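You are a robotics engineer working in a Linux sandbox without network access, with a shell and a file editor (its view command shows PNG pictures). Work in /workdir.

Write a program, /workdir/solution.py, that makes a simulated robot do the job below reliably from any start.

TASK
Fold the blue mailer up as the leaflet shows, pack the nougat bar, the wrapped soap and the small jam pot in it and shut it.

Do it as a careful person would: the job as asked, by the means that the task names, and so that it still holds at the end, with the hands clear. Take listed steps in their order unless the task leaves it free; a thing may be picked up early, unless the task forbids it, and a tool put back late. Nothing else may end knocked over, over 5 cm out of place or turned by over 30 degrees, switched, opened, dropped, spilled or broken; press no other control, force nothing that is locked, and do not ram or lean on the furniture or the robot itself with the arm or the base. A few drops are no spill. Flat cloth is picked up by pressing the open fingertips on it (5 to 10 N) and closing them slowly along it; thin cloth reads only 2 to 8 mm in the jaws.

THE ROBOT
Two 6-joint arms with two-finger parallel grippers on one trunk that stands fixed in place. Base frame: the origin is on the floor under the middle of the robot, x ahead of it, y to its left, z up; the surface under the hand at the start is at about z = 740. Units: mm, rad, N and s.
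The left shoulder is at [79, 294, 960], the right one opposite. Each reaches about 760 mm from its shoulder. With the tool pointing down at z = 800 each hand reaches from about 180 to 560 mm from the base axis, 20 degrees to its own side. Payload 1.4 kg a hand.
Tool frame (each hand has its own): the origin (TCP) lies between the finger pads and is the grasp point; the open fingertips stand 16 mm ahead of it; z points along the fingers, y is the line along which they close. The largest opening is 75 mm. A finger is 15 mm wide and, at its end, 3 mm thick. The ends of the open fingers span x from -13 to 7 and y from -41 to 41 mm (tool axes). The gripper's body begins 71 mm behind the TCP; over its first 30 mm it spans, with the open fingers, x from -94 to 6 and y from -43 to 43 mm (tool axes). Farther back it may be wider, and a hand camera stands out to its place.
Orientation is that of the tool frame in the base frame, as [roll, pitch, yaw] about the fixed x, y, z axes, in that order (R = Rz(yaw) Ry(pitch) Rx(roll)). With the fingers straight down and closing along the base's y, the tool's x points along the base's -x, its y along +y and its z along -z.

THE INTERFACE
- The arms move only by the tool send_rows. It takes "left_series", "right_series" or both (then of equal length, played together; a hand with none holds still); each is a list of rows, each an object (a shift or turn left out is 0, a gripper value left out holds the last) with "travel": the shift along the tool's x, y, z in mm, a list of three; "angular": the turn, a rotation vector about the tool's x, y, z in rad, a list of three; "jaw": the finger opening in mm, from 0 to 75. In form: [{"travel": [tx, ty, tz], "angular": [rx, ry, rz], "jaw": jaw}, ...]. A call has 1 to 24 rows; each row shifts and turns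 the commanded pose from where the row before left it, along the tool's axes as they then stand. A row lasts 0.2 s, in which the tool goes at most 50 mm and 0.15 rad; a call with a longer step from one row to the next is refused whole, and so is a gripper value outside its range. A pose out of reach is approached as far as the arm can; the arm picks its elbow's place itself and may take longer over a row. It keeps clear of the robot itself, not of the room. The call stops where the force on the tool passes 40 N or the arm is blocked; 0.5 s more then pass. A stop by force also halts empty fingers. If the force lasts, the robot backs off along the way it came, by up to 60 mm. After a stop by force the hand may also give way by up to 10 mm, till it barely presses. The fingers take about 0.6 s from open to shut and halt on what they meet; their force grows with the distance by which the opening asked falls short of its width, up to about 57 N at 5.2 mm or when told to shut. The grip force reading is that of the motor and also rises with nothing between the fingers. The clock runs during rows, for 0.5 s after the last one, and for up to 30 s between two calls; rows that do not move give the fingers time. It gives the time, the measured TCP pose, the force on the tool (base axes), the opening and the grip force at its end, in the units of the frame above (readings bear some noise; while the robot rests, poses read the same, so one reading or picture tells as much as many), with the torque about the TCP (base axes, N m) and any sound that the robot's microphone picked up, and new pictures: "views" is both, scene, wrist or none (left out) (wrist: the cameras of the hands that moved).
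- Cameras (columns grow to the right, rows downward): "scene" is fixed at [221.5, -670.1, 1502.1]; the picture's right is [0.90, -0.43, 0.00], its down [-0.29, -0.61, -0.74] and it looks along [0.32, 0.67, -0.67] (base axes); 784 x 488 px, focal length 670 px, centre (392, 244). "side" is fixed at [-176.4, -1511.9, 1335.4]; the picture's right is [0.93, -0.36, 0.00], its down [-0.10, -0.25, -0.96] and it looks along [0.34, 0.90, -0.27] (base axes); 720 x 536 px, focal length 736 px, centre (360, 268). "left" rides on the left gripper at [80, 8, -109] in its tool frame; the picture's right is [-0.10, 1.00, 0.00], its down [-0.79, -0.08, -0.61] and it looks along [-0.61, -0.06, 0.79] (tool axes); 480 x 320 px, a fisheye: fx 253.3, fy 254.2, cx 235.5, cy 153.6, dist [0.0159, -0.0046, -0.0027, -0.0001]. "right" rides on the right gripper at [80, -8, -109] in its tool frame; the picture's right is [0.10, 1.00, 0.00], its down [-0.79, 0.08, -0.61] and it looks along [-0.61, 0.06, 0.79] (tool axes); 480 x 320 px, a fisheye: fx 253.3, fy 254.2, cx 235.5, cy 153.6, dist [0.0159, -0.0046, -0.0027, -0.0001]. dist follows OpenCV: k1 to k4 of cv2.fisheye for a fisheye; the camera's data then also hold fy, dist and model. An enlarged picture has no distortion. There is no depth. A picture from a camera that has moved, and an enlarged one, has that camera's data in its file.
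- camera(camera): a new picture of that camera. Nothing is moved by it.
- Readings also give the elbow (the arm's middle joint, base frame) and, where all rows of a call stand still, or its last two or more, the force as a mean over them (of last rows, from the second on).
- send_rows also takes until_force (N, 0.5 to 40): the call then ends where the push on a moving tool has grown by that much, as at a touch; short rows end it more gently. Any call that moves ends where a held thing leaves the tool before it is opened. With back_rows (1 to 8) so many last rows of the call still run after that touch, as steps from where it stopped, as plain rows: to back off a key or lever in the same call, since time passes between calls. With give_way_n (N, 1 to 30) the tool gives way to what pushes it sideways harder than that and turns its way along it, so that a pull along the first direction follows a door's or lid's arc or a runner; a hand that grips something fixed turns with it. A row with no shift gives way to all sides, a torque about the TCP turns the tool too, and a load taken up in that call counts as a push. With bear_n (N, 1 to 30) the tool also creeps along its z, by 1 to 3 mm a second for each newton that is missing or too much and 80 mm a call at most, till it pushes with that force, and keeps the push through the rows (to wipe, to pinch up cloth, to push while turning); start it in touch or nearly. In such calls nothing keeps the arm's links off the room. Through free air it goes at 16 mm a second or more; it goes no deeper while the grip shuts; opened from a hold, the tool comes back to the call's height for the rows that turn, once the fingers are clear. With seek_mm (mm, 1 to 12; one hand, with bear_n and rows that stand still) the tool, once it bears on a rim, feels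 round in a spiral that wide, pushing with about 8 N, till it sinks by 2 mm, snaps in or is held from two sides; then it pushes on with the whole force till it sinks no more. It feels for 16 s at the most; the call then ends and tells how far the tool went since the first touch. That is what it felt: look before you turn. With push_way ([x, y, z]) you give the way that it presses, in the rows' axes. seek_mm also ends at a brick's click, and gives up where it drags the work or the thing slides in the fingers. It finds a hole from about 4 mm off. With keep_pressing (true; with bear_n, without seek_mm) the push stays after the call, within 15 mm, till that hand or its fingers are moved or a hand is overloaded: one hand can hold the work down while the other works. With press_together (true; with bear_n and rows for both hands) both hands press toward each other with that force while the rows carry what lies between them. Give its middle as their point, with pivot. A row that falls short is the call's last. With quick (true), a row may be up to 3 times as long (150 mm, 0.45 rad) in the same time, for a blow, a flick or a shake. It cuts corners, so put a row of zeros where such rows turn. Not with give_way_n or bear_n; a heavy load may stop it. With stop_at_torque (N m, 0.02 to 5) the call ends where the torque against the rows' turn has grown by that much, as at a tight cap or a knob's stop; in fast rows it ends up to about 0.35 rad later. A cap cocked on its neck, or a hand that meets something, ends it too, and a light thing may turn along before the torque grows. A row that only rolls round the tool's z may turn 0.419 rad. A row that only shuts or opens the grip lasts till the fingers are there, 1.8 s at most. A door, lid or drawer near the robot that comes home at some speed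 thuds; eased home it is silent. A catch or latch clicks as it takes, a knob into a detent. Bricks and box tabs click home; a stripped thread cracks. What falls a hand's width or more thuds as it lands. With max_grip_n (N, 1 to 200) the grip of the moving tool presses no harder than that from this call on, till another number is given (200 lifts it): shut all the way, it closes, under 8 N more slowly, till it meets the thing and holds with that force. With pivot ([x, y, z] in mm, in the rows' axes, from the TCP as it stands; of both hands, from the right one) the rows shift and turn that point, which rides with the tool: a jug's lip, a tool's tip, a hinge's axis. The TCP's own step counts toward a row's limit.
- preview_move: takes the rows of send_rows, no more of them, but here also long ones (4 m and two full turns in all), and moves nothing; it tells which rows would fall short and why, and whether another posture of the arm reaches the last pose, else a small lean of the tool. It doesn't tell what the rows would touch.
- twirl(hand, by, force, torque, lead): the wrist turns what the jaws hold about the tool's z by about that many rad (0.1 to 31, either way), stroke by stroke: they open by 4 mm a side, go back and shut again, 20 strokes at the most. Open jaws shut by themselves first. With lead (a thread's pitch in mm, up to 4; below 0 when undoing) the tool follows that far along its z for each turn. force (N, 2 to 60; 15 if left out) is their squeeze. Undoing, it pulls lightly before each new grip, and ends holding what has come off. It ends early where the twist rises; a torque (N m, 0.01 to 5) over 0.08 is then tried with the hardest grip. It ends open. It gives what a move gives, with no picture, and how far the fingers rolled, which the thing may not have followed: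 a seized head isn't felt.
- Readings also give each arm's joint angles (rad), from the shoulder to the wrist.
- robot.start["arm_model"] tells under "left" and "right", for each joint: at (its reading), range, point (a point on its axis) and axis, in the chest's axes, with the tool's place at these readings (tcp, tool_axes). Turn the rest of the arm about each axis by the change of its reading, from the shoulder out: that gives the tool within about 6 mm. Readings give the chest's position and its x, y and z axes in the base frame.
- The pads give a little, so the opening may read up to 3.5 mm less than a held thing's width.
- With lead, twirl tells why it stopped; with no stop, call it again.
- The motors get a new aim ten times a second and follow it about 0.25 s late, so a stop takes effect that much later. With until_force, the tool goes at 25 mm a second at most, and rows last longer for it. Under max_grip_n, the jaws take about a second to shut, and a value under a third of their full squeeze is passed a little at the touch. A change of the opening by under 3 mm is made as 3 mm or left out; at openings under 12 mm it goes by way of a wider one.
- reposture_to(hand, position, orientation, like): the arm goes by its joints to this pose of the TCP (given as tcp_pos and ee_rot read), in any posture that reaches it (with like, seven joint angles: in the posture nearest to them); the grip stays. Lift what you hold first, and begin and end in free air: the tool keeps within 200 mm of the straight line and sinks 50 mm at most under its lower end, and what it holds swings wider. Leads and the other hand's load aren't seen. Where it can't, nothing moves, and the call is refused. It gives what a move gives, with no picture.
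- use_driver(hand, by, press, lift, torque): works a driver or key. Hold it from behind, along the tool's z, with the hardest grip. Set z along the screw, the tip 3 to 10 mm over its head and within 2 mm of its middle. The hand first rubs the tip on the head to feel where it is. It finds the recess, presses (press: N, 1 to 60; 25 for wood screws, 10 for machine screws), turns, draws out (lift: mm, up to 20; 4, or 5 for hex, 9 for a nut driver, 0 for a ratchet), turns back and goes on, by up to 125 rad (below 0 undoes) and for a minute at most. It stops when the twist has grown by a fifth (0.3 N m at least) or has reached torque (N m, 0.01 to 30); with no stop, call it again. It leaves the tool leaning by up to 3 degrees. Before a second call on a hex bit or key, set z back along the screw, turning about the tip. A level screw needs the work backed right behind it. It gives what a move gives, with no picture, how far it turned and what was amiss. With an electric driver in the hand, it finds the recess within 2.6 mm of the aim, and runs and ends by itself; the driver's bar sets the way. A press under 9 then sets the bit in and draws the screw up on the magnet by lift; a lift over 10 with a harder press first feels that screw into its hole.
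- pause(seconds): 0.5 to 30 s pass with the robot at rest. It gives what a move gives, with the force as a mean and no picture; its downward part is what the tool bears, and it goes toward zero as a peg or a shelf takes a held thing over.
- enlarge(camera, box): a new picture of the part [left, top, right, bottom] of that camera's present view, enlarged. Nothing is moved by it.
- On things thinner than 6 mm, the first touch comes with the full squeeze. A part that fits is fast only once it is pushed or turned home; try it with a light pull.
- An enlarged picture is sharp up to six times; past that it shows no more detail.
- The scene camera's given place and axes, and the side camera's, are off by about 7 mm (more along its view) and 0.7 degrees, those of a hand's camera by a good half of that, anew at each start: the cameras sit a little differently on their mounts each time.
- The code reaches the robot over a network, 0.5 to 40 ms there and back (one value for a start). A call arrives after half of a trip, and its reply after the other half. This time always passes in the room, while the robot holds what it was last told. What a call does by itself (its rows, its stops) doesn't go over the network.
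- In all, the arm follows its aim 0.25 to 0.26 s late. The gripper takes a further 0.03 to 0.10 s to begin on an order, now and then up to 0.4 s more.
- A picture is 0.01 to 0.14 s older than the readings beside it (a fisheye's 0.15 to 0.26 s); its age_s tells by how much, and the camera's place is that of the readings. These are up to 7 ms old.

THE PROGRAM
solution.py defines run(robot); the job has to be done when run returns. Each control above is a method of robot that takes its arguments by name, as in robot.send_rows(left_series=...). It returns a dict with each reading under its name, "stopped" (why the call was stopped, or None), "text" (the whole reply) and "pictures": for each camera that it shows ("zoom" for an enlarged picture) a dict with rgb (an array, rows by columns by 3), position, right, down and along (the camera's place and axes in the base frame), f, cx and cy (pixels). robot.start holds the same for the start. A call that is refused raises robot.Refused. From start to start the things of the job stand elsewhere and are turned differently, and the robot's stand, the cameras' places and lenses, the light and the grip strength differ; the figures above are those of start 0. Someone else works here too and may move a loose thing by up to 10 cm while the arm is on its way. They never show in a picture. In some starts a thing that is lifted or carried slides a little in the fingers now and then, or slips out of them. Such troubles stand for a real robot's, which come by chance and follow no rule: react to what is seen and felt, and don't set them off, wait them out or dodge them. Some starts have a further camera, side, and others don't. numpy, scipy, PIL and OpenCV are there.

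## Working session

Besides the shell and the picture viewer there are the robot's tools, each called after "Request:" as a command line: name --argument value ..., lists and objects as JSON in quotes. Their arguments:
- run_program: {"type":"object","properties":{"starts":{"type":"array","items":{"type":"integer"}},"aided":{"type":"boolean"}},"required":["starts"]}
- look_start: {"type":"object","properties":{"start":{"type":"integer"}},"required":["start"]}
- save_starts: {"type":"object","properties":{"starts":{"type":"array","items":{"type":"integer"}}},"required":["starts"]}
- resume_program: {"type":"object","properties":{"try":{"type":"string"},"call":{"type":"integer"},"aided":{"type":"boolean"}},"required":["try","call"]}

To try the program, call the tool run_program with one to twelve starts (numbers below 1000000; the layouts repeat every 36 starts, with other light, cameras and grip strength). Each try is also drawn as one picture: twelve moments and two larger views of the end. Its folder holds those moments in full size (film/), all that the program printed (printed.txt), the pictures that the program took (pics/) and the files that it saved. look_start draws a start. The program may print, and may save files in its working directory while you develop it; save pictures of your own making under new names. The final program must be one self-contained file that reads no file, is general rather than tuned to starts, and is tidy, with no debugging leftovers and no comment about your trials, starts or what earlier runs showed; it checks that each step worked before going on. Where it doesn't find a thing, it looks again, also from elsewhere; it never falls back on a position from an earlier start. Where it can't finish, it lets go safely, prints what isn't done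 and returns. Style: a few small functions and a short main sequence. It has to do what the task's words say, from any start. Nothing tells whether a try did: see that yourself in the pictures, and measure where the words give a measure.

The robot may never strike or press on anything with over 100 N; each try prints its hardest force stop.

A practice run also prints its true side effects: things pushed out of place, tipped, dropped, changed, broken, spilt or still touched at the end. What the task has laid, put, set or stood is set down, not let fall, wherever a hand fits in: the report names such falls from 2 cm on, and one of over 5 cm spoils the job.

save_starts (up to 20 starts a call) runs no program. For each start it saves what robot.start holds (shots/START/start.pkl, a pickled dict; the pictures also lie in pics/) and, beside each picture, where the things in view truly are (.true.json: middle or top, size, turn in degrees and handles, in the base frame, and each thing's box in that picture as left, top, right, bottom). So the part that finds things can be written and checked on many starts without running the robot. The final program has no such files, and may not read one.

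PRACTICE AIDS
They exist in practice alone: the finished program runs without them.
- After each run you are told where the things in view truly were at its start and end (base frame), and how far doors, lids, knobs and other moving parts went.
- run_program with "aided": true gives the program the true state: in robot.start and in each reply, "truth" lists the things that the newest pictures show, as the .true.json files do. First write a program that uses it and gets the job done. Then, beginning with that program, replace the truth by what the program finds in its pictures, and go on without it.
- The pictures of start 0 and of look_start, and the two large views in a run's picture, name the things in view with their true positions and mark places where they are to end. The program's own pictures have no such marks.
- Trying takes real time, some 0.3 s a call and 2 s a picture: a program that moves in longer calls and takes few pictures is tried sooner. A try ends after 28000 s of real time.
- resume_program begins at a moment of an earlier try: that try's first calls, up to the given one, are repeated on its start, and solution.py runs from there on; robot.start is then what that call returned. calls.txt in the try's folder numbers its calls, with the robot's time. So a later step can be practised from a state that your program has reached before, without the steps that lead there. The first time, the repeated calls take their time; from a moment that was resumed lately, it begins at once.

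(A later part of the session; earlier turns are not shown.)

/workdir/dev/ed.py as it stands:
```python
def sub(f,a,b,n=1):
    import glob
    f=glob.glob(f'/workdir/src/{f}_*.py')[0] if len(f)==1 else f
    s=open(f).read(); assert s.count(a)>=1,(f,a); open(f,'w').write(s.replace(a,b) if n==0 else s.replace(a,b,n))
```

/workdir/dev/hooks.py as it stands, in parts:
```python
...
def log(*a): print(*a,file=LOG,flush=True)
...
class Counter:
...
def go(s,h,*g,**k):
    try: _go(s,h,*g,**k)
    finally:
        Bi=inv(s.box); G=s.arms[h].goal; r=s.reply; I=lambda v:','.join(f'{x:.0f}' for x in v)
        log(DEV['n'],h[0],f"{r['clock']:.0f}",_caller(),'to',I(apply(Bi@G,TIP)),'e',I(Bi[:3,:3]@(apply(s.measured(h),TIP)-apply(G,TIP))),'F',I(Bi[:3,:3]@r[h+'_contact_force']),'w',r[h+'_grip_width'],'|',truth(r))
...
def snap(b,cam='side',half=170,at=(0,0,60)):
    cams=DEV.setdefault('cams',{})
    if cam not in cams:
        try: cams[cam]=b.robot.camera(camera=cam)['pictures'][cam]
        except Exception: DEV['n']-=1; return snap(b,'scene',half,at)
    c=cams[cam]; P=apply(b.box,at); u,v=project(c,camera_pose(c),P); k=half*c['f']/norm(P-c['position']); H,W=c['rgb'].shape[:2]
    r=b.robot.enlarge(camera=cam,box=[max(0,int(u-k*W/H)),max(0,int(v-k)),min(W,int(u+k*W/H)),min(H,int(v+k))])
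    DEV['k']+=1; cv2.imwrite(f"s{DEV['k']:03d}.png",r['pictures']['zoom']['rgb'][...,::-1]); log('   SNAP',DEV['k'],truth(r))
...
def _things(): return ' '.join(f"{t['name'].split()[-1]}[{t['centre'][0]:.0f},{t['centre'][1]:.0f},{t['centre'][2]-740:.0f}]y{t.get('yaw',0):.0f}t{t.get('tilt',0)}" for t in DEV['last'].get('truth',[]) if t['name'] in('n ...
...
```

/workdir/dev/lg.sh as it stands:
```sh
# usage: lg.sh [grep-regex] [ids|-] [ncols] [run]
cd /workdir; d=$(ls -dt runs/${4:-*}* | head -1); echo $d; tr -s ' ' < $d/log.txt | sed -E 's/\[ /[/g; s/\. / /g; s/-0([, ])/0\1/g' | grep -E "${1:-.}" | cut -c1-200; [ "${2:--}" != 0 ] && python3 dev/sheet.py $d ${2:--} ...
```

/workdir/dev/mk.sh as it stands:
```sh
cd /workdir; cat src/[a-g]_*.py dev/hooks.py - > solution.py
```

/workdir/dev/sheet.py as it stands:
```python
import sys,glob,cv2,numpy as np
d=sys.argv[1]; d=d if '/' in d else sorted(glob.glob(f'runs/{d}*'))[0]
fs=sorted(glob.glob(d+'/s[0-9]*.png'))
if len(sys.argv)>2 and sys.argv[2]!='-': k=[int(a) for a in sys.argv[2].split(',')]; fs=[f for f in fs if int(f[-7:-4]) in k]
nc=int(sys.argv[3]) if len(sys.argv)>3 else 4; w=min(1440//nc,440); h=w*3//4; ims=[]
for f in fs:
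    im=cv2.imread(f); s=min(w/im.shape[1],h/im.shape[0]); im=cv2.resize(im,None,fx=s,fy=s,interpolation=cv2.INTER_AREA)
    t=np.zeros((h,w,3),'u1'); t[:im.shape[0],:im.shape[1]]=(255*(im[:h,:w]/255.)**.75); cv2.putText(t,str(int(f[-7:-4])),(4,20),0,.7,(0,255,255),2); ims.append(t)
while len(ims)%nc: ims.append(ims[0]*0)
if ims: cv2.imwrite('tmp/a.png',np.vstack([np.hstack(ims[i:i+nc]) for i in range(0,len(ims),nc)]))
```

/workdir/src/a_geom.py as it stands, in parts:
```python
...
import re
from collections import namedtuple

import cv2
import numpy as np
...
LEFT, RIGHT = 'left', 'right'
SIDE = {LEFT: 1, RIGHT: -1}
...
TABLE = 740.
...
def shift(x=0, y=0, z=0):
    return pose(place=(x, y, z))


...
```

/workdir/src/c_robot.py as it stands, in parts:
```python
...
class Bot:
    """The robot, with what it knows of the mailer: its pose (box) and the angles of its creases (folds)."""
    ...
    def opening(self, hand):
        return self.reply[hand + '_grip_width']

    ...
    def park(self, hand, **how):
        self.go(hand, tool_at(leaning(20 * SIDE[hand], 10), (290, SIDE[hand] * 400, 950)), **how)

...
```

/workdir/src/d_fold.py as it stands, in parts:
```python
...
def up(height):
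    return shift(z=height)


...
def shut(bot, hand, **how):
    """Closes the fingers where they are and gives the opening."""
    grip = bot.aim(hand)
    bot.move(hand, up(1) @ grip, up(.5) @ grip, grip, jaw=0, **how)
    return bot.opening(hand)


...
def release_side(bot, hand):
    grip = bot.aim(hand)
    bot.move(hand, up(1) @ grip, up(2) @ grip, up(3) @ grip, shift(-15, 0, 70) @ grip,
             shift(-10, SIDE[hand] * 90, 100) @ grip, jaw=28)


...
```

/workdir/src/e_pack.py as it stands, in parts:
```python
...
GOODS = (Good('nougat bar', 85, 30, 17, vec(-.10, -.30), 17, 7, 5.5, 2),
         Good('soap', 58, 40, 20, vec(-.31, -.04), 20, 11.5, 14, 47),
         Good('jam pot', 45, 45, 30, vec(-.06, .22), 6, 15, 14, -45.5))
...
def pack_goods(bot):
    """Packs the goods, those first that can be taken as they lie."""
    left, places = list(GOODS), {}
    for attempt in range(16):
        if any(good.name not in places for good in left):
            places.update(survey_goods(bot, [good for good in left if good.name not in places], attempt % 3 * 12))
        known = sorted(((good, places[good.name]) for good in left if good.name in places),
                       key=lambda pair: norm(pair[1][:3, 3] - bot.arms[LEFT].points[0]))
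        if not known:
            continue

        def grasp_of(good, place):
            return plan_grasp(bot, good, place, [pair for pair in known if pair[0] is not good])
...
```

View /workdir/runs/061_start10/film.png

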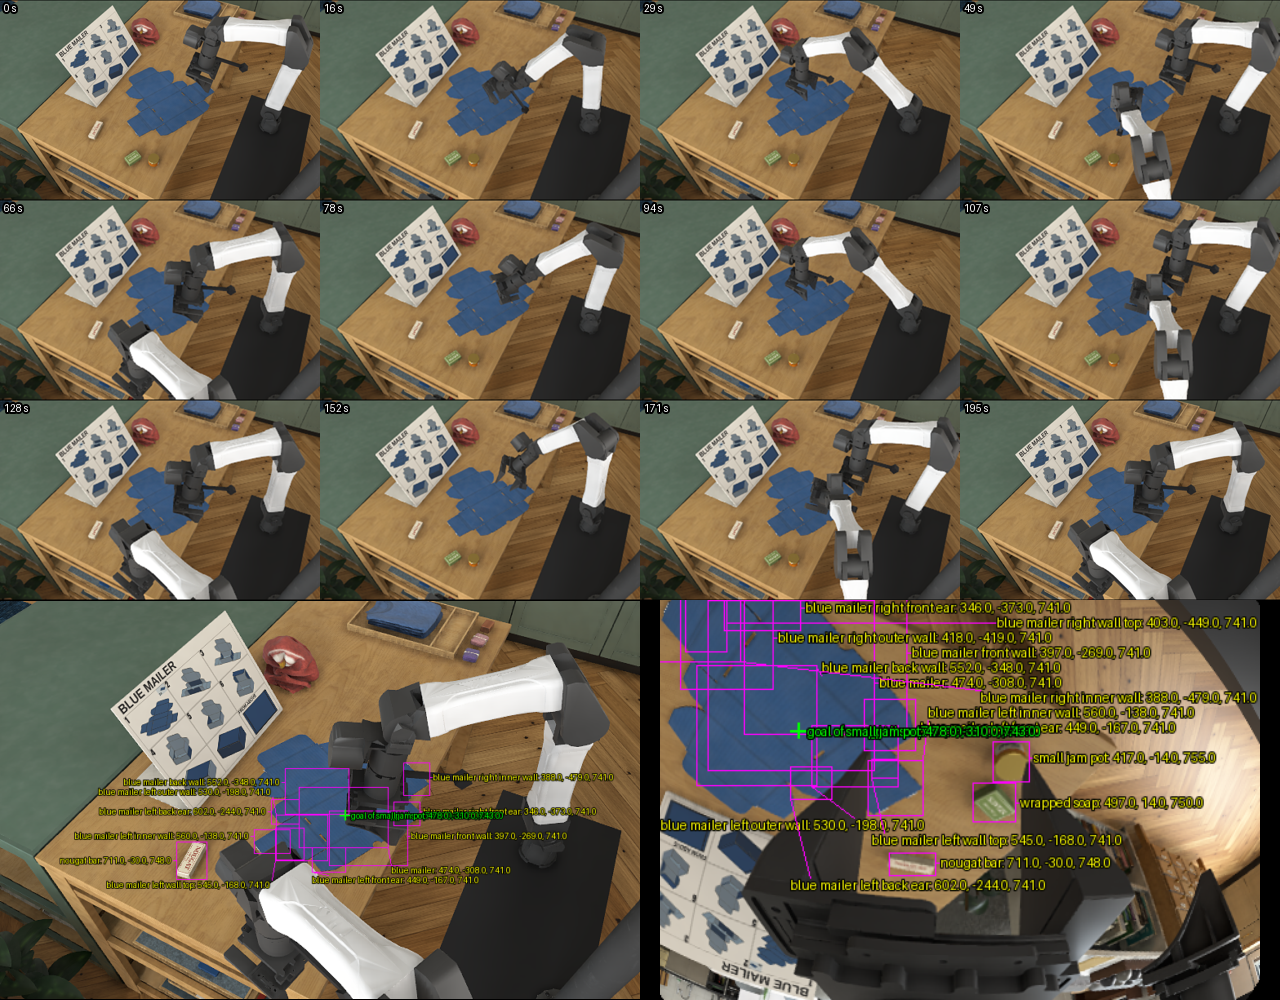

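```bash
cd /workdir; cat > src/g_main.py <<'E'
# ---------------------------------------------------------------- the job

def let_go(bot):
    """Opens both hands where they are, draws them out along the fingers and parks them."""
    for hand, arm in bot.arms.items():
        with suppress(Blocked):
            bot.go(hand, arm.goal, up(1) @ arm.goal, up(2) @ arm.goal, up(40) @ arm.goal @ up(-40),
                   jaw=min(75, bot.opening(hand) + 16), max_grip_n=200)
    for hand, arm in bot.arms.items():
        with suppress(Blocked):
            bot.go(hand, shift(0, 30 * SIDE[hand], max(0, TABLE + 170 - arm.goal[2, 3])) @ arm.goal)
            bot.park(hand)


def run(robot):
    bot = Bot(robot)
    steps = [(calibrate, 'finding the mailer'), (fold_tray, 'folding it'), (pack_goods, 'packing the goods'),
             (shut_mailer, 'shutting the lid')]
    try:
        while steps:
            steps[0][0](bot)
            steps.pop(0)
        print('The mailer is folded, packed and shut.')
    except (Stuck, robot.Refused) as trouble:
        print(f'Stopped: {trouble}. Not done:', ', '.join(name for _, name in steps))
    let_go(bot)
E
python3 - <<'E'
exec(open('dev/ed.py').read())
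sub('a','from collections import namedtuple\n','from collections import namedtuple\nfrom contextlib import suppress\n')
sub('e','''    left, places = list(GOODS), {}
''','''    left, places = list(GOODS), {}
    release_side(bot, LEFT)
''')
E
cat >> dev/hooks.py <<'E'
_let_go=let_go
def let_go(b):
    log('END',_things()); snap(b,'scene',190); snap(b); _let_go(b)
_run=run
def whole(robot):
    try: _run(Counter(robot))
    except Exception: log('CRASH',traceback.format_exc())
E
sed -i 's/\[a-f\]_/[a-g]_/' dev/dry.py
sh dev/mk.sh <<'E'
run=whole
E
python3 -c "import solution"; rm -f log.txt
```

```text
(no output)
```

Request:
run_program --starts '[10,0,24,27,9,14]' --aided true

```text
start 10: the program ran to its end; ended at 175 s after 105 calls; force stops 0; side effects: none; picture: runs/062_start10/film.png
truly, at the start (base frame, mm): blue mailer middle [474.0, -308.0, 741.0], turned -117.0 degrees; nougat bar middle [711.0, -30.0, 748.0], turned 100.0 degrees; blue mailer inside top [478.0, -310.0, 743.0], turned -117.0 degrees; wrapped soap middle [497.0, 14.0, 750.0], turned 66.0 degrees; small jam pot middle [417.0, -14.0, 755.0], turned -51.0 degrees; blue mailer right front ear middle [346.0, -373.0, 741.0], turned to -0.0 degrees (shut 90.0, open 0.0); blue mailer front wall middle [397.0, -269.0, 741.0], turned to 0.0 degrees (shut 90.0, open 0.0); blue mailer right outer wall middle [418.0, -419.0, 741.0], turned to -0.0 degrees (shut 90.0, open 0.0); blue mailer right wall top middle [403.0, -449.0, 741.0], turned to 0.0 degrees (shut 90.0, open 0.0); blue mailer right inner wall middle [388.0, -479.0, 741.0], turned to 0.0 degrees (shut 90.0, open 0.0); blue mailer left front ear middle [449.0, -167.0, 741.0], turned to -0.0 degrees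 (shut 90.0, open 0.0); blue mailer right back ear middle [499.0, -450.0, 741.0], turned to 0.0 degrees (shut 90.0, open 0.0); blue mailer left outer wall middle [530.0, -198.0, 741.0], turned to -0.0 degrees (shut 90.0, open 0.0); blue mailer back wall middle [552.0, -348.0, 741.0], turned to -0.0 degrees (shut 90.0, open 0.0); blue mailer left wall top middle [545.0, -168.0, 741.0], turned to 0.0 degrees (shut 90.0, open 0.0); blue mailer left back ear middle [602.0, -244.0, 741.0], turned to 0.0 degrees (shut 90.0, open 0.0)
truly, at the end (base frame, mm): blue mailer middle [475.0, -358.0, 742.0], turned -113.0 degrees; nougat bar middle [711.0, -30.0, 748.0], turned 100.0 degrees; blue mailer inside top [479.0, -360.0, 743.0], turned -113.0 degrees; wrapped soap middle [497.0, 14.0, 750.0], turned 66.0 degrees; small jam pot middle [417.0, -14.0, 755.0], turned -51.0 degrees; blue mailer right front ear middle [352.0, -431.0, 742.0], turned to 0.0 degrees (shut 90.0, open 0.0); blue mailer front wall middle [395.0, -325.0, 742.0], turned to 0.1 degrees (shut 90.0, open 0.0); blue mailer right outer wall middle [427.0, -473.0, 742.0], turned to 0.0 degrees (shut 90.0, open 0.0); blue mailer right wall top middle [414.0, -504.0, 742.0], turned to -0.0 degrees (shut 90.0, open 0.0); blue mailer right inner wall middle [402.0, -534.0, 742.0], turned to -0.0 degrees (shut 90.0, open 0.0); blue mailer left front ear middle [440.0, -219.0, 742.0], turned to 0.0 degrees (shut 90.0, open 0.0); blue mailer right back ear middle [510.0, -497.0, 742.0], turned to 0.0 degrees (shut 90.0, open 0.0); blue mailer back wall middle [556.0, -391.0, 742.0], turned to -0.0 degrees (shut 90.0, open 0.0); blue mailer left outer wall middle [523.0, -244.0, 742.0], turned to 0.0 degrees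 (shut 90.0, open 0.0); blue mailer left wall top middle [536.0, -212.0, 742.0], turned to 0.0 degrees (shut 90.0, open 0.0); blue mailer left back ear middle [598.0, -285.0, 742.0], turned to 0.0 degrees (shut 90.0, open 0.0)
truly, parts that move: blue mailer right front ear turns from 90 (shut) to 0 (open) degrees: -0 at the start, -0 to -0 on the way, 0 at the end; blue mailer front wall turns from 90 (shut) to 0 (open) degrees: 0 at the start, 0 to 0.1 on the way, 0.1 at the end; blue mailer right outer wall turns from 90 (shut) to 0 (open) degrees: -0 at the start, -0 to -0 on the way, 0 at the end; blue mailer right wall top turns from 90 (shut) to 0 (open) degrees: 0 at the start, 0 to 0 on the way, -0 at the end; blue mailer right inner wall turns from 90 (shut) to 0 (open) degrees: 0 at the start, 0 to 0 on the way, -0 at the end; blue mailer left front ear turns from 90 (shut) to 0 (open) degrees: -0 at the start, -0 to -0 on the way, 0 at the end; blue mailer right back ear turns from 90 (shut) to 0 (open) degrees: 0 at the start, 0 to 0 on the way, 0 at the end; blue mailer left outer wall turns from 90 (shut) to 0 (open) degrees: -0 at the start, -0 to -0 on the way, 0 at the end
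Stopped: the front wall was not found. Not done: folding it, packing the goods, shutting the lid

start 0: the program ran to its end; ended at 482 s after 301 calls; force stops 0; side effects: none; picture: runs/062_start0/film.png
truly, at the start (base frame, mm): blue mailer middle [346.0, -114.0, 741.0], turned -109.0 degrees; nougat bar middle [480.0, 195.0, 748.0], turned 162.0 degrees; blue mailer inside top [350.0, -116.0, 743.0], turned -109.0 degrees; wrapped soap middle [369.0, 214.0, 750.0], turned 94.0 degrees; small jam pot middle [298.0, 192.0, 755.0], turned 128.0 degrees; blue mailer front wall middle [264.0, -86.0, 741.0], turned to 0.0 degrees (shut 90.0, open 0.0); blue mailer left front ear middle [302.0, 22.0, 741.0], turned to -0.0 degrees (shut 90.0, open 0.0); blue mailer right front ear middle [228.0, -195.0, 741.0], turned to -0.0 degrees (shut 90.0, open 0.0); blue mailer back wall middle [429.0, -143.0, 741.0], turned to -0.0 degrees (shut 90.0, open 0.0); blue mailer left outer wall middle [386.0, 3.0, 741.0], turned to -0.0 degrees (shut 90.0, open 0.0); blue mailer right outer wall middle [306.0, -232.0, 741.0], turned to -0.0 degrees (shut 90.0, open 0.0); blue mailer left wall top middle [397.0, 35.0, 741.0], turned to 0.0 degrees (shut 90.0, open 0.0); blue mailer right wall top middle [295.0, -264.0, 741.0], turned to 0.0 degrees (shut 90.0, open 0.0); blue mailer left back ear middle [464.0, -34.0, 741.0], turned to 0.0 degrees (shut 90.0, open 0.0); blue mailer right back ear middle [390.0, -251.0, 741.0], turned to 0.0 degrees (shut 90.0, open 0.0); blue mailer left inner wall middle [408.0, 66.0, 741.0], turned to 0.0 degrees (shut 90.0, open 0.0)
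truly, at the end (base frame, mm): blue mailer middle [388.0, -26.0, 741.0], turned -92.0 degrees; nougat bar middle [388.0, -23.0, 751.0], turned 179.0 degrees; blue mailer inside top [392.0, -26.0, 743.0], turned -92.0 degrees; wrapped soap middle [388.0, 24.0, 753.0], turned 178.0 degrees; small jam pot middle [383.0, -74.0, 758.0], turned 177.0 degrees; blue mailer right lid wing middle [434.0, -131.0, 858.0], turned to 16.2 degrees (shut 90.0, open 0.0); blue mailer right wall top middle [386.0, -116.0, 802.0], turned to 92.3 degrees (shut 90.0, open 0.0); blue mailer right outer wall middle [386.0, -119.0, 772.0], turned to 89.6 degrees (shut 90.0, open 0.0); blue mailer right inner wall middle [386.0, -112.0, 772.0], turned to 87.0 degrees (shut 90.0, open 0.0); blue mailer left wall top middle [391.0, 65.0, 803.0], turned to 80.9 degrees (shut 90.0, open 0.0); blue mailer left lid wing middle [423.0, 50.0, 857.0], turned to 103.3 degrees (shut 90.0, open 0.0); blue mailer left outer wall middle [391.0, 68.0, 772.0], turned to 89.6 degrees (shut 90.0, open 0.0); blue mailer left inner wall middle [391.0, 61.0, 774.0], turned to 98.4 degrees (shut 90.0, open 0.0); blue mailer tuck flap middle [440.0, -27.0, 939.0], turned to 0.3 degrees (shut 90.0, open 0.0); blue mailer left back ear middle [422.0, 64.0, 771.0], turned to 89.5 degrees (shut 90.0, open 0.0); blue mailer lid middle [443.0, -27.0, 857.0], turned to 1.5 degrees (shut 90.0, open 0.0)
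truly, parts that move: blue mailer front wall turns from 90 (shut) to 0 (open) degrees: 0 at the start, -0.5 to 137.2 on the way, 89.5 at the end; blue mailer left front ear turns from 90 (shut) to 0 (open) degrees: -0 at the start, -1.8 to 164 on the way, 89.5 at the end; blue mailer right front ear turns from 90 (shut) to 0 (open) degrees: -0 at the start, -1.8 to 171.8 on the way, 89.9 at the end; blue mailer back wall turns from 90 (shut) to 0 (open) degrees: -0 at the start, -0.6 to 92.4 on the way, 90.3 at the end; blue mailer left outer wall turns from 90 (shut) to 0 (open) degrees: -0 at the start, -5.3 to 90.4 on the way, 89.6 at the end; blue mailer right outer wall turns from 90 (shut) to 0 (open) degrees: -0 at the start, -1.1 to 90.4 on the way, 89.6 at the end; blue mailer left wall top turns from 90 (shut) to 0 (open) degrees: 0 at the start, -1.3 to 98.8 on the way, 80.9 at the end; blue mailer right wall top turns from 90 (shut) to 0 (open) degrees: 0 at the start, 0 to 99 on the way, 92.3 at the end
Stopped: the right wing was not folded. Not done: shutting the lid

start 24: the program ran to its end; ended at 145 s after 103 calls; force stops 0; side effects: none; picture: runs/062_start24/film.png
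truly, at the start (base frame, mm): blue mailer middle [468.0, -321.0, 741.0], turned -71.0 degrees; nougat bar middle [713.0, 8.0, 748.0], turned 112.0 degrees; blue mailer inside top [472.0, -320.0, 743.0], turned -71.0 degrees; wrapped soap middle [512.0, 6.0, 750.0], turned 34.0 degrees; small jam pot middle [486.0, 124.0, 755.0], turned 117.0 degrees; blue mailer left front ear middle [350.0, -240.0, 741.0], turned to -0.0 degrees (shut 90.0, open 0.0); blue mailer left outer wall middle [428.0, -204.0, 741.0], turned to -0.0 degrees (shut 90.0, open 0.0); blue mailer left wall top middle [417.0, -172.0, 741.0], turned to 0.0 degrees (shut 90.0, open 0.0); blue mailer left inner wall middle [407.0, -140.0, 741.0], turned to 0.0 degrees (shut 90.0, open 0.0); blue mailer front wall middle [386.0, -349.0, 741.0], turned to 0.0 degrees (shut 90.0, open 0.0); blue mailer left back ear middle [512.0, -185.0, 741.0], turned to 0.0 degrees (shut 90.0, open 0.0); blue mailer back wall middle [551.0, -293.0, 741.0], turned to -0.0 degrees (shut 90.0, open 0.0); blue mailer right front ear middle [423.0, -458.0, 741.0], turned to -0.0 degrees (shut 90.0, open 0.0); blue mailer right outer wall middle [508.0, -439.0, 741.0], turned to -0.0 degrees (shut 90.0, open 0.0); blue mailer left lid wing middle [599.0, -167.0, 741.0], turned to 0.0 degrees (shut 90.0, open 0.0); blue mailer right wall top middle [518.0, -471.0, 741.0], turned to 0.0 degrees (shut 90.0, open 0.0)
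truly, at the end (base frame, mm): blue mailer middle [468.0, -321.0, 741.0], turned -71.0 degrees; nougat bar middle [713.0, 8.0, 748.0], turned 112.0 degrees; blue mailer inside top [472.0, -320.0, 743.0], turned -71.0 degrees; wrapped soap middle [512.0, 6.0, 750.0], turned 34.0 degrees; small jam pot middle [486.0, 124.0, 755.0], turned 117.0 degrees; blue mailer front wall middle [386.0, -349.0, 742.0], turned to 0.0 degrees (shut 90.0, open 0.0); blue mailer right front ear middle [423.0, -457.0, 742.0], turned to 0.0 degrees (shut 90.0, open 0.0); blue mailer left front ear middle [350.0, -240.0, 742.0], turned to 0.0 degrees (shut 90.0, open 0.0); blue mailer right outer wall middle [507.0, -439.0, 742.0], turned to 0.0 degrees (shut 90.0, open 0.0); blue mailer right wall top middle [518.0, -471.0, 742.0], turned to -0.0 degrees (shut 90.0, open 0.0); blue mailer left outer wall middle [428.0, -204.0, 742.0], turned to 0.0 degrees (shut 90.0, open 0.0); blue mailer right inner wall middle [529.0, -502.0, 742.0], turned to -0.0 degrees (shut 90.0, open 0.0); blue mailer left wall top middle [418.0, -172.0, 742.0], turned to -0.0 degrees (shut 90.0, open 0.0); blue mailer back wall middle [551.0, -293.0, 742.0], turned to 0.0 degrees (shut 90.0, open 0.0); blue mailer left inner wall middle [407.0, -140.0, 742.0], turned to -0.0 degrees (shut 90.0, open 0.0); blue mailer right back ear middle [586.0, -403.0, 742.0], turned to 0.0 degrees (shut 90.0, open 0.0)
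truly, parts that move: blue mailer left front ear turns from 90 (shut) to 0 (open) degrees: -0 at the start, -0 to -0 on the way, 0 at the end; blue mailer left outer wall turns from 90 (shut) to 0 (open) degrees: -0 at the start, -0 to -0 on the way, 0 at the end; blue mailer left wall top turns from 90 (shut) to 0 (open) degrees: 0 at the start, 0 to 0 on the way, -0 at the end; blue mailer left inner wall turns from 90 (shut) to 0 (open) degrees: 0 at the start, 0 to 0 on the way, -0 at the end; blue mailer front wall turns from 90 (shut) to 0 (open) degrees: 0 at the start, 0 to 0 on the way, 0 at the end; blue mailer left back ear turns from 90 (shut) to 0 (open) degrees: 0 at the start, 0 to 0 on the way, 0 at the end; blue mailer back wall turns from 90 (shut) to 0 (open) degrees: -0 at the start, -0 to -0 on the way, 0 at the end; blue mailer right front ear turns from 90 (shut) to 0 (open) degrees: -0 at the start, -0 to -0 on the way, 0 at the end
Stopped: the front wall was not found. Not done: folding it, packing the goods, shutting the lid

start 27: the program ran to its end; ended at 226 s after 209 calls; force stops 2, the hardest at 58 N; side effects: none; picture: runs/062_start27/film.png
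truly, at the start (base frame, mm): blue mailer middle [424.0, -146.0, 741.0], turned -40.0 degrees; nougat bar middle [572.0, 187.0, 748.0], turned 148.0 degrees; blue mailer inside top [426.0, -143.0, 743.0], turned -40.0 degrees; wrapped soap middle [340.0, 123.0, 750.0], turned 9.0 degrees; small jam pot middle [447.0, 122.0, 755.0], turned -174.0 degrees; blue mailer left front ear middle [281.0, -137.0, 741.0], turned to -0.0 degrees (shut 90.0, open 0.0); blue mailer left outer wall middle [329.0, -66.0, 741.0], turned to -0.0 degrees (shut 90.0, open 0.0); blue mailer left wall top middle [303.0, -44.0, 741.0], turned to 0.0 degrees (shut 90.0, open 0.0); blue mailer left inner wall middle [278.0, -23.0, 741.0], turned to 0.0 degrees (shut 90.0, open 0.0); blue mailer front wall middle [368.0, -212.0, 741.0], turned to 0.0 degrees (shut 90.0, open 0.0); blue mailer left back ear middle [391.0, -6.0, 741.0], turned to 0.0 degrees (shut 90.0, open 0.0); blue mailer back wall middle [480.0, -79.0, 741.0], turned to -0.0 degrees (shut 90.0, open 0.0); blue mailer left lid wing middle [455.0, 54.0, 741.0], turned to 0.0 degrees (shut 90.0, open 0.0); blue mailer right front ear middle [456.0, -285.0, 741.0], turned to -0.0 degrees (shut 90.0, open 0.0); blue mailer right outer wall middle [518.0, -226.0, 741.0], turned to -0.0 degrees (shut 90.0, open 0.0); blue mailer lid middle [535.0, -14.0, 741.0], turned to -0.0 degrees (shut 90.0, open 0.0)
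truly, at the end (base frame, mm): blue mailer middle [410.0, -188.0, 742.0], turned -45.0 degrees; nougat bar middle [572.0, 187.0, 748.0], turned 148.0 degrees; blue mailer inside top [413.0, -185.0, 743.0], turned -45.0 degrees; wrapped soap middle [340.0, 123.0, 750.0], turned 9.0 degrees; small jam pot middle [447.0, 122.0, 755.0], turned -174.0 degrees; blue mailer right front ear middle [430.0, -329.0, 742.0], turned to 0.1 degrees (shut 90.0, open 0.0); blue mailer front wall middle [348.0, -248.0, 742.0], turned to 0.0 degrees (shut 90.0, open 0.0); blue mailer left front ear middle [268.0, -166.0, 742.0], turned to 0.1 degrees (shut 90.0, open 0.0); blue mailer right outer wall middle [497.0, -276.0, 742.0], turned to -0.0 degrees (shut 90.0, open 0.0); blue mailer right wall top middle [521.0, -300.0, 742.0], turned to 0.0 degrees (shut 90.0, open 0.0); blue mailer right inner wall middle [544.0, -324.0, 742.0], turned to 0.0 degrees (shut 90.0, open 0.0); blue mailer left outer wall middle [323.0, -99.0, 742.0], turned to 0.0 degrees (shut 90.0, open 0.0); blue mailer left wall top middle [299.0, -75.0, 742.0], turned to 0.0 degrees (shut 90.0, open 0.0); blue mailer right back ear middle [552.0, -209.0, 742.0], turned to 0.0 degrees (shut 90.0, open 0.0); blue mailer back wall middle [472.0, -126.0, 742.0], turned to -0.0 degrees (shut 90.0, open 0.0); blue mailer left inner wall middle [276.0, -51.0, 742.0], turned to 0.0 degrees (shut 90.0, open 0.0)
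truly, parts that move: blue mailer left front ear turns from 90 (shut) to 0 (open) degrees: -0 at the start, -0 to 0.1 on the way, 0.1 at the end; blue mailer left outer wall turns from 90 (shut) to 0 (open) degrees: -0 at the start, -0 to -0 on the way, 0 at the end; blue mailer left wall top turns from 90 (shut) to 0 (open) degrees: 0 at the start, 0 to 0 on the way, 0 at the end; blue mailer left inner wall turns from 90 (shut) to 0 (open) degrees: 0 at the start, 0 to 0 on the way, 0 at the end; blue mailer front wall turns from 90 (shut) to 0 (open) degrees: 0 at the start, 0 to 0.4 on the way, 0 at the end; blue mailer left back ear turns from 90 (shut) to 0 (open) degrees: 0 at the start, 0 to 0 on the way, 0 at the end; blue mailer back wall turns from 90 (shut) to 0 (open) degrees: -0 at the start, -0.1 to -0 on the way, -0 at the end; blue mailer left lid wing turns from 90 (shut) to 0 (open) degrees: 0 at the start, 0 to 0 on the way, 0 at the end
Stopped: the front wall could not be raised. Not done: folding it, packing the goods, shutting the lid

start 9: the program ran to its end; ended at 303 s after 191 calls; force stops 1, the hardest at 45 N; side effects: none; picture: runs/062_start9/film.png
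truly, at the start (base frame, mm): blue mailer middle [318.0, -105.0, 741.0], turned -128.0 degrees; nougat bar middle [407.0, 189.0, 748.0], turned -56.0 degrees; blue mailer inside top [321.0, -107.0, 743.0], turned -128.0 degrees; wrapped soap middle [219.0, 210.0, 750.0], turned 26.0 degrees; small jam pot middle [326.0, 184.0, 755.0], turned -81.0 degrees; blue mailer front wall middle [249.0, -52.0, 741.0], turned to 0.0 degrees (shut 90.0, open 0.0); blue mailer left front ear middle [320.0, 39.0, 741.0], turned to -0.0 degrees (shut 90.0, open 0.0); blue mailer left inner wall middle [434.0, 47.0, 741.0], turned to 0.0 degrees (shut 90.0, open 0.0); blue mailer left wall top middle [414.0, 21.0, 741.0], turned to 0.0 degrees (shut 90.0, open 0.0); blue mailer left outer wall middle [393.0, -6.0, 741.0], turned to -0.0 degrees (shut 90.0, open 0.0); blue mailer right front ear middle [180.0, -144.0, 741.0], turned to -0.0 degrees (shut 90.0, open 0.0); blue mailer right outer wall middle [242.0, -203.0, 741.0], turned to -0.0 degrees (shut 90.0, open 0.0); blue mailer back wall middle [387.0, -158.0, 741.0], turned to -0.0 degrees (shut 90.0, open 0.0); blue mailer right wall top middle [221.0, -230.0, 741.0], turned to 0.0 degrees (shut 90.0, open 0.0); blue mailer left back ear middle [455.0, -66.0, 741.0], turned to 0.0 degrees (shut 90.0, open 0.0); blue mailer right back ear middle [315.0, -248.0, 741.0], turned to 0.0 degrees (shut 90.0, open 0.0)
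truly, at the end (base frame, mm): blue mailer middle [398.0, -176.0, 741.0], turned -118.0 degrees; nougat bar middle [407.0, 189.0, 748.0], turned -56.0 degrees; blue mailer inside top [401.0, -177.0, 743.0], turned -118.0 degrees; small jam pot middle [326.0, 184.0, 755.0], turned -81.0 degrees; blue mailer right lid wing middle [421.0, -306.0, 855.0], turned to 0.3 degrees (shut 90.0, open 0.0); blue mailer right inner wall middle [308.0, -344.0, 744.0], turned to 1.2 degrees (shut 90.0, open 0.0); blue mailer right wall top middle [324.0, -315.0, 742.0], turned to 1.2 degrees (shut 90.0, open 0.0); blue mailer right back ear middle [389.0, -274.0, 775.0], turned to 88.8 degrees (shut 90.0, open 0.0); blue mailer right front ear middle [311.0, -232.0, 779.0], turned to 88.3 degrees (shut 90.0, open 0.0); blue mailer right outer wall middle [340.0, -285.0, 742.0], turned to 0.8 degrees (shut 90.0, open 0.0); blue mailer tuck flap middle [486.0, -222.0, 934.0], turned to 0.5 degrees (shut 90.0, open 0.0); blue mailer lid middle [470.0, -214.0, 855.0], turned to -0.1 degrees (shut 90.0, open 0.0); blue mailer back wall middle [454.0, -205.0, 771.0], turned to 77.5 degrees (shut 90.0, open 0.0); blue mailer front wall middle [334.0, -142.0, 767.0], turned to 58.4 degrees (shut 90.0, open 0.0); blue mailer left lid wing middle [519.0, -122.0, 855.0], turned to 0.1 degrees (shut 90.0, open 0.0); blue mailer left inner wall middle [447.0, -83.0, 808.0], turned to 72.1 degrees (shut 90.0, open 0.0)
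truly, parts that move: blue mailer front wall turns from 90 (shut) to 0 (open) degrees: 0 at the start, 0 to 138.1 on the way, 58.4 at the end; blue mailer left front ear turns from 90 (shut) to 0 (open) degrees: -0 at the start, -2.6 to 165.8 on the way, 87.2 at the end; blue mailer left inner wall turns from 90 (shut) to 0 (open) degrees: 0 at the start, 0 to 123.4 on the way, 72.1 at the end; blue mailer left wall top turns from 90 (shut) to 0 (open) degrees: 0 at the start, -0.3 to 57.6 on the way, 31.9 at the end; blue mailer left outer wall turns from 90 (shut) to 0 (open) degrees: -0 at the start, -3.9 to 90.5 on the way, 51.8 at the end; blue mailer right front ear turns from 90 (shut) to 0 (open) degrees: -0 at the start, -2.6 to 172 on the way, 88.3 at the end; blue mailer right outer wall turns from 90 (shut) to 0 (open) degrees: -0 at the start, -1.2 to 3.4 on the way, 0.8 at the end; blue mailer back wall turns from 90 (shut) to 0 (open) degrees: -0 at the start, -0.1 to 92.3 on the way, 77.5 at the end
Stopped: the left hand met something. Not done: folding it, packing the goods, shutting the lid

start 14: the program ran to its end; ended at 264 s after 164 calls; force stops 0; side effects: none; picture: runs/062_start14/film.png
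truly, at the start (base frame, mm): blue mailer middle [340.0, -13.0, 741.0], turned -85.0 degrees; nougat bar middle [656.0, 179.0, 748.0], turned 156.0 degrees; blue mailer inside top [344.0, -12.0, 743.0], turned -85.0 degrees; wrapped soap middle [426.0, 208.0, 750.0], turned -96.0 degrees; small jam pot middle [552.0, 200.0, 755.0], turned -74.0 degrees; blue mailer front wall middle [253.0, -20.0, 741.0], turned to 0.0 degrees (shut 90.0, open 0.0); blue mailer right front ear middle [264.0, -134.0, 741.0], turned to -0.0 degrees (shut 90.0, open 0.0); blue mailer left inner wall middle [324.0, 178.0, 741.0], turned to 0.0 degrees (shut 90.0, open 0.0); blue mailer left wall top middle [327.0, 145.0, 741.0], turned to 0.0 degrees (shut 90.0, open 0.0); blue mailer left outer wall middle [330.0, 111.0, 741.0], turned to -0.0 degrees (shut 90.0, open 0.0); blue mailer right outer wall middle [350.0, -136.0, 741.0], turned to -0.0 degrees (shut 90.0, open 0.0); blue mailer left front ear middle [245.0, 95.0, 741.0], turned to -0.0 degrees (shut 90.0, open 0.0); blue mailer right wall top middle [352.0, -170.0, 741.0], turned to 0.0 degrees (shut 90.0, open 0.0); blue mailer left back ear middle [416.0, 109.0, 741.0], turned to 0.0 degrees (shut 90.0, open 0.0); blue mailer back wall middle [427.0, -6.0, 741.0], turned to -0.0 degrees (shut 90.0, open 0.0); blue mailer right inner wall middle [355.0, -203.0, 741.0], turned to 0.0 degrees (shut 90.0, open 0.0)
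truly, at the end (base frame, mm): blue mailer middle [387.0, -176.0, 741.0], turned -115.0 degrees; nougat bar middle [656.0, 179.0, 748.0], turned 156.0 degrees; blue mailer inside top [390.0, -178.0, 743.0], turned -115.0 degrees; wrapped soap middle [426.0, 208.0, 750.0], turned -96.0 degrees; small jam pot middle [552.0, 200.0, 755.0], turned -74.0 degrees; blue mailer right lid wing middle [418.0, -306.0, 855.0], turned to 0.3 degrees (shut 90.0, open 0.0); blue mailer right inner wall middle [306.0, -350.0, 744.0], turned to 1.3 degrees (shut 90.0, open 0.0); blue mailer right wall top middle [320.0, -320.0, 742.0], turned to 1.2 degrees (shut 90.0, open 0.0); blue mailer right back ear middle [383.0, -276.0, 776.0], turned to 86.5 degrees (shut 90.0, open 0.0); blue mailer right front ear middle [303.0, -237.0, 779.0], turned to 90.2 degrees (shut 90.0, open 0.0); blue mailer right outer wall middle [335.0, -289.0, 742.0], turned to 0.7 degrees (shut 90.0, open 0.0); blue mailer tuck flap middle [478.0, -219.0, 934.0], turned to 0.5 degrees (shut 90.0, open 0.0); blue mailer lid middle [462.0, -211.0, 854.0], turned to 0.1 degrees (shut 90.0, open 0.0); blue mailer back wall middle [444.0, -203.0, 771.0], turned to 76.9 degrees (shut 90.0, open 0.0); blue mailer front wall middle [321.0, -146.0, 767.0], turned to 58.3 degrees (shut 90.0, open 0.0); blue mailer left lid wing middle [506.0, -116.0, 855.0], turned to 0.0 degrees (shut 90.0, open 0.0)
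truly, parts that move: blue mailer front wall turns from 90 (shut) to 0 (open) degrees: 0 at the start, 0 to 137.3 on the way, 58.3 at the end; blue mailer right front ear turns from 90 (shut) to 0 (open) degrees: -0 at the start, -2 to 172 on the way, 90.2 at the end; blue mailer left inner wall turns from 90 (shut) to 0 (open) degrees: 0 at the start, 0 to 66.9 on the way, 32.5 at the end; blue mailer left wall top turns from 90 (shut) to 0 (open) degrees: 0 at the start, -0.2 to 157.2 on the way, 85.3 at the end; blue mailer left outer wall turns from 90 (shut) to 0 (open) degrees: -0 at the start, -3.9 to 23.8 on the way, 4.8 at the end; blue mailer right outer wall turns from 90 (shut) to 0 (open) degrees: -0 at the start, -1.4 to 3.7 on the way, 0.7 at the end; blue mailer left front ear turns from 90 (shut) to 0 (open) degrees: -0 at the start, -1.9 to 163.8 on the way, 86.3 at the end; blue mailer right wall top turns from 90 (shut) to 0 (open) degrees: 0 at the start, 0 to 1.7 on the way, 1.2 at the end
Stopped: the left wall did not roll over. Not done: folding it, packing the goods, shutting the lid
```

```bash
cd /workdir; ls -d runs/06*; for d in runs/06[2-9]*; do echo $d $(cat $d/printed.txt | tail -1); done
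```

```text
runs/060_start1
runs/061_start10
runs/062_start0
runs/062_start10
runs/062_start14
runs/062_start24
runs/062_start27
runs/062_start9
runs/062_start0 Stopped: the right wing was not folded. Not done: shutting the lid
runs/062_start10 Stopped: the front wall was not found. Not done: folding it, packing the goods, shutting the lid
runs/062_start14 Stopped: the left wall did not roll over. Not done: folding it, packing the goods, shutting the lid
runs/062_start24 Stopped: the front wall was not found. Not done: folding it, packing the goods, shutting the lid
runs/062_start27 Stopped: the front wall could not be raised. Not done: folding it, packing the goods, shutting the lid
runs/062_start9 Stopped: the left hand met something. Not done: folding it, packing the goods, shutting the lid
```

```bash
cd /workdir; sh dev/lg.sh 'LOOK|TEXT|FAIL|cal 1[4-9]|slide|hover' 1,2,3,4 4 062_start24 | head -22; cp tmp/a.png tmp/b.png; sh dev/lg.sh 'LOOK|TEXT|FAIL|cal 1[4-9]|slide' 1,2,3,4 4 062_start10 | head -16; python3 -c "
import cv2,numpy as np
cv2.imwrite('tmp/a.png',np.vstack([cv2.imread('tmp/b.png')[:250],cv2.imread('tmp/a.png')[:250]]))"
```

```text
runs/062_start24
 cal 14 2.1
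 cal 15 2.3
 cal 16 2.3
62 r 76 slide_into_reach to -15,0,6 e 0,1,3 F -3,2,6 w 70.0 | [468,-321,0] y19 t0
63 r 78 slide_into_reach to -15,0,1 e -2,1,5 F -2,1,28 w 70.0 | [468,-321,0] y19 t0
64 r 79 slide_into_reach to -15,0,1 e -6,0,4 F 0,-1,29 w 69.6 | [468,-321,0] y19 t0
65 r 80 slide_into_reach to -15,0,61 e -1,0,-2 F 1,-1,-4 w 70.0 | [468,-321,1] y19 t0
66 r 84 hover_at_front to -83,-25,45 e 0,1,-1 F 0,0,-2 w 70.0 | [468,-321,1] y19 t0
 LOOK 1 r hover_at_front n=97/166 d [0 0 34 1 -1 -0.] box 465,-324,18.4 f=0.2(0.0) | 468,-321,1] y19 t0
69 r 91 slide_into_reach to -15,0,6 e 1,1,3 F 1,0,7 w 70.0 | [468,-321,0] y19 t0
70 r 92 slide_into_reach to -15,0,1 e -2,2,5 F 0,2,27 w 69.6 | [468,-321,0] y19 t0
71 r 93 slide_into_reach to -15,0,1 e -3,0,5 F 0,-2,27 w 70.0 | [468,-321,0] y19 t0
72 r 95 slide_into_reach to -15,0,61 e 0,2,0 F 4,-1,-2 w 70.0 | [468,-321,1] y19 t0
73 r 98 hover_at_front to -83,-25,45 e 0,1,-1 F 3,0,-1 w 70.0 | [468,-321,1] y19 t0
 LOOK 2 r hover_at_front n=96/168 d [0 0 35 0 -1 0.] box 465,-325,18.4 f=0.3(0.0) | 468,-321,1] y19 t0
76 r 105 slide_into_reach to -15,0,6 e 1,1,3 F 5,0,7 w 70.0 | [468,-321,0] y19 t0
77 r 106 slide_into_reach to -15,0,1 e -2,2,5 F -1,1,27 w 69.6 | [468,-321,0] y19 t0
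78 r 108 slide_into_reach to -15,0,1 e -3,0,4 F -1,-1,28 w 70.0 | [468,-321,0] y19 t0
79 r 109 slide_into_reach to -15,0,61 e -1,1,-2 F 0,1,-2 w 70.0 | [468,-321,0] y19 t0
80 r 113 hover_at_front to -83,-25,45 e 1,1,-1 F -2,1,0 w 70.0 | [468,-321,0] y19 t0
 LOOK 3 r hover_at_front n=97/170 d [0 0 35 0 0 0.] box 465,-325,18.4 f=-0.1(0.0) | 468,-321,0] y19 t0
runs/062_start10
 cal 14 3.8
 cal 15 3.8
53 r 75 slide_into_reach to -15,0,6 e 1,0,1 F 2,1,1 w 70.0 | [474,-308,0] y-27 t0
54 r 76 slide_into_reach to -15,0,1 e -1,-1,-2 F 1,1,14 w 70.0 | [474,-308,0] y-27 t0
55 r 79 slide_into_reach to -15,0,1 e 11,21,0 F 3,8,17 w 69.2 | [479,-341,0] y-24 t0
56 r 80 slide_into_reach to -15,0,61 e 0,1,-1 F 6,-2,-2 w 70.0 | [478,-346,1] y-23 t0
 LOOK 1 r hover_at_front n=8/178 d [0 0 0 0 0 0.] box 464,-373,13.1 f=0.0(0.1) | 478,-346,1] y-23 t0
 TEXT 60 right hand out of reach, approached as far as the arm can: row 3 (row 3: joint 6 at its end (1 is at the shoulder); short by 33.0 mm and 0.087 rad)
 TEXT 61 right hand out of reach, approached as far as the arm can: row 1 (row 1: joint 6 at its end (1 is at the shoulder); short by 31.0 mm and 0.087 rad)
 TEXT 62 right hand out of reach, approached as far as the arm can: row 1 (row 1: joint 6 at its end (1 is at the shoulder); short by 29.0 mm and 0.087 rad)
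 LOOK 2 r hover_at_front n=26/252 d [0 0 0 0 0 0.] box 464,-373,13.1 f=0.0(0.1) | 478,-346,1] y-23 t0
65 r 99 slide_into_reach to -15,0,6 e -1,2,1 F 0,0,2 w 70.0 | [478,-346,1] y-23 t0
66 r 100 slide_into_reach to -15,0,1 e -2,4,-2 F -3,1,14 w 70.0 | [478,-346,0] y-23 t0
67 r 102 slide_into_reach to -15,0,1 e 18,-3,-1 F 6,1,12 w 69.7 | [478,-346,0] y-23 t0
68 r 103 slide_into_reach to -15,0,61 e -2,3,-2 F 0,-1,-2 w 70.0 | [477,-346,1] y-23 t0
```

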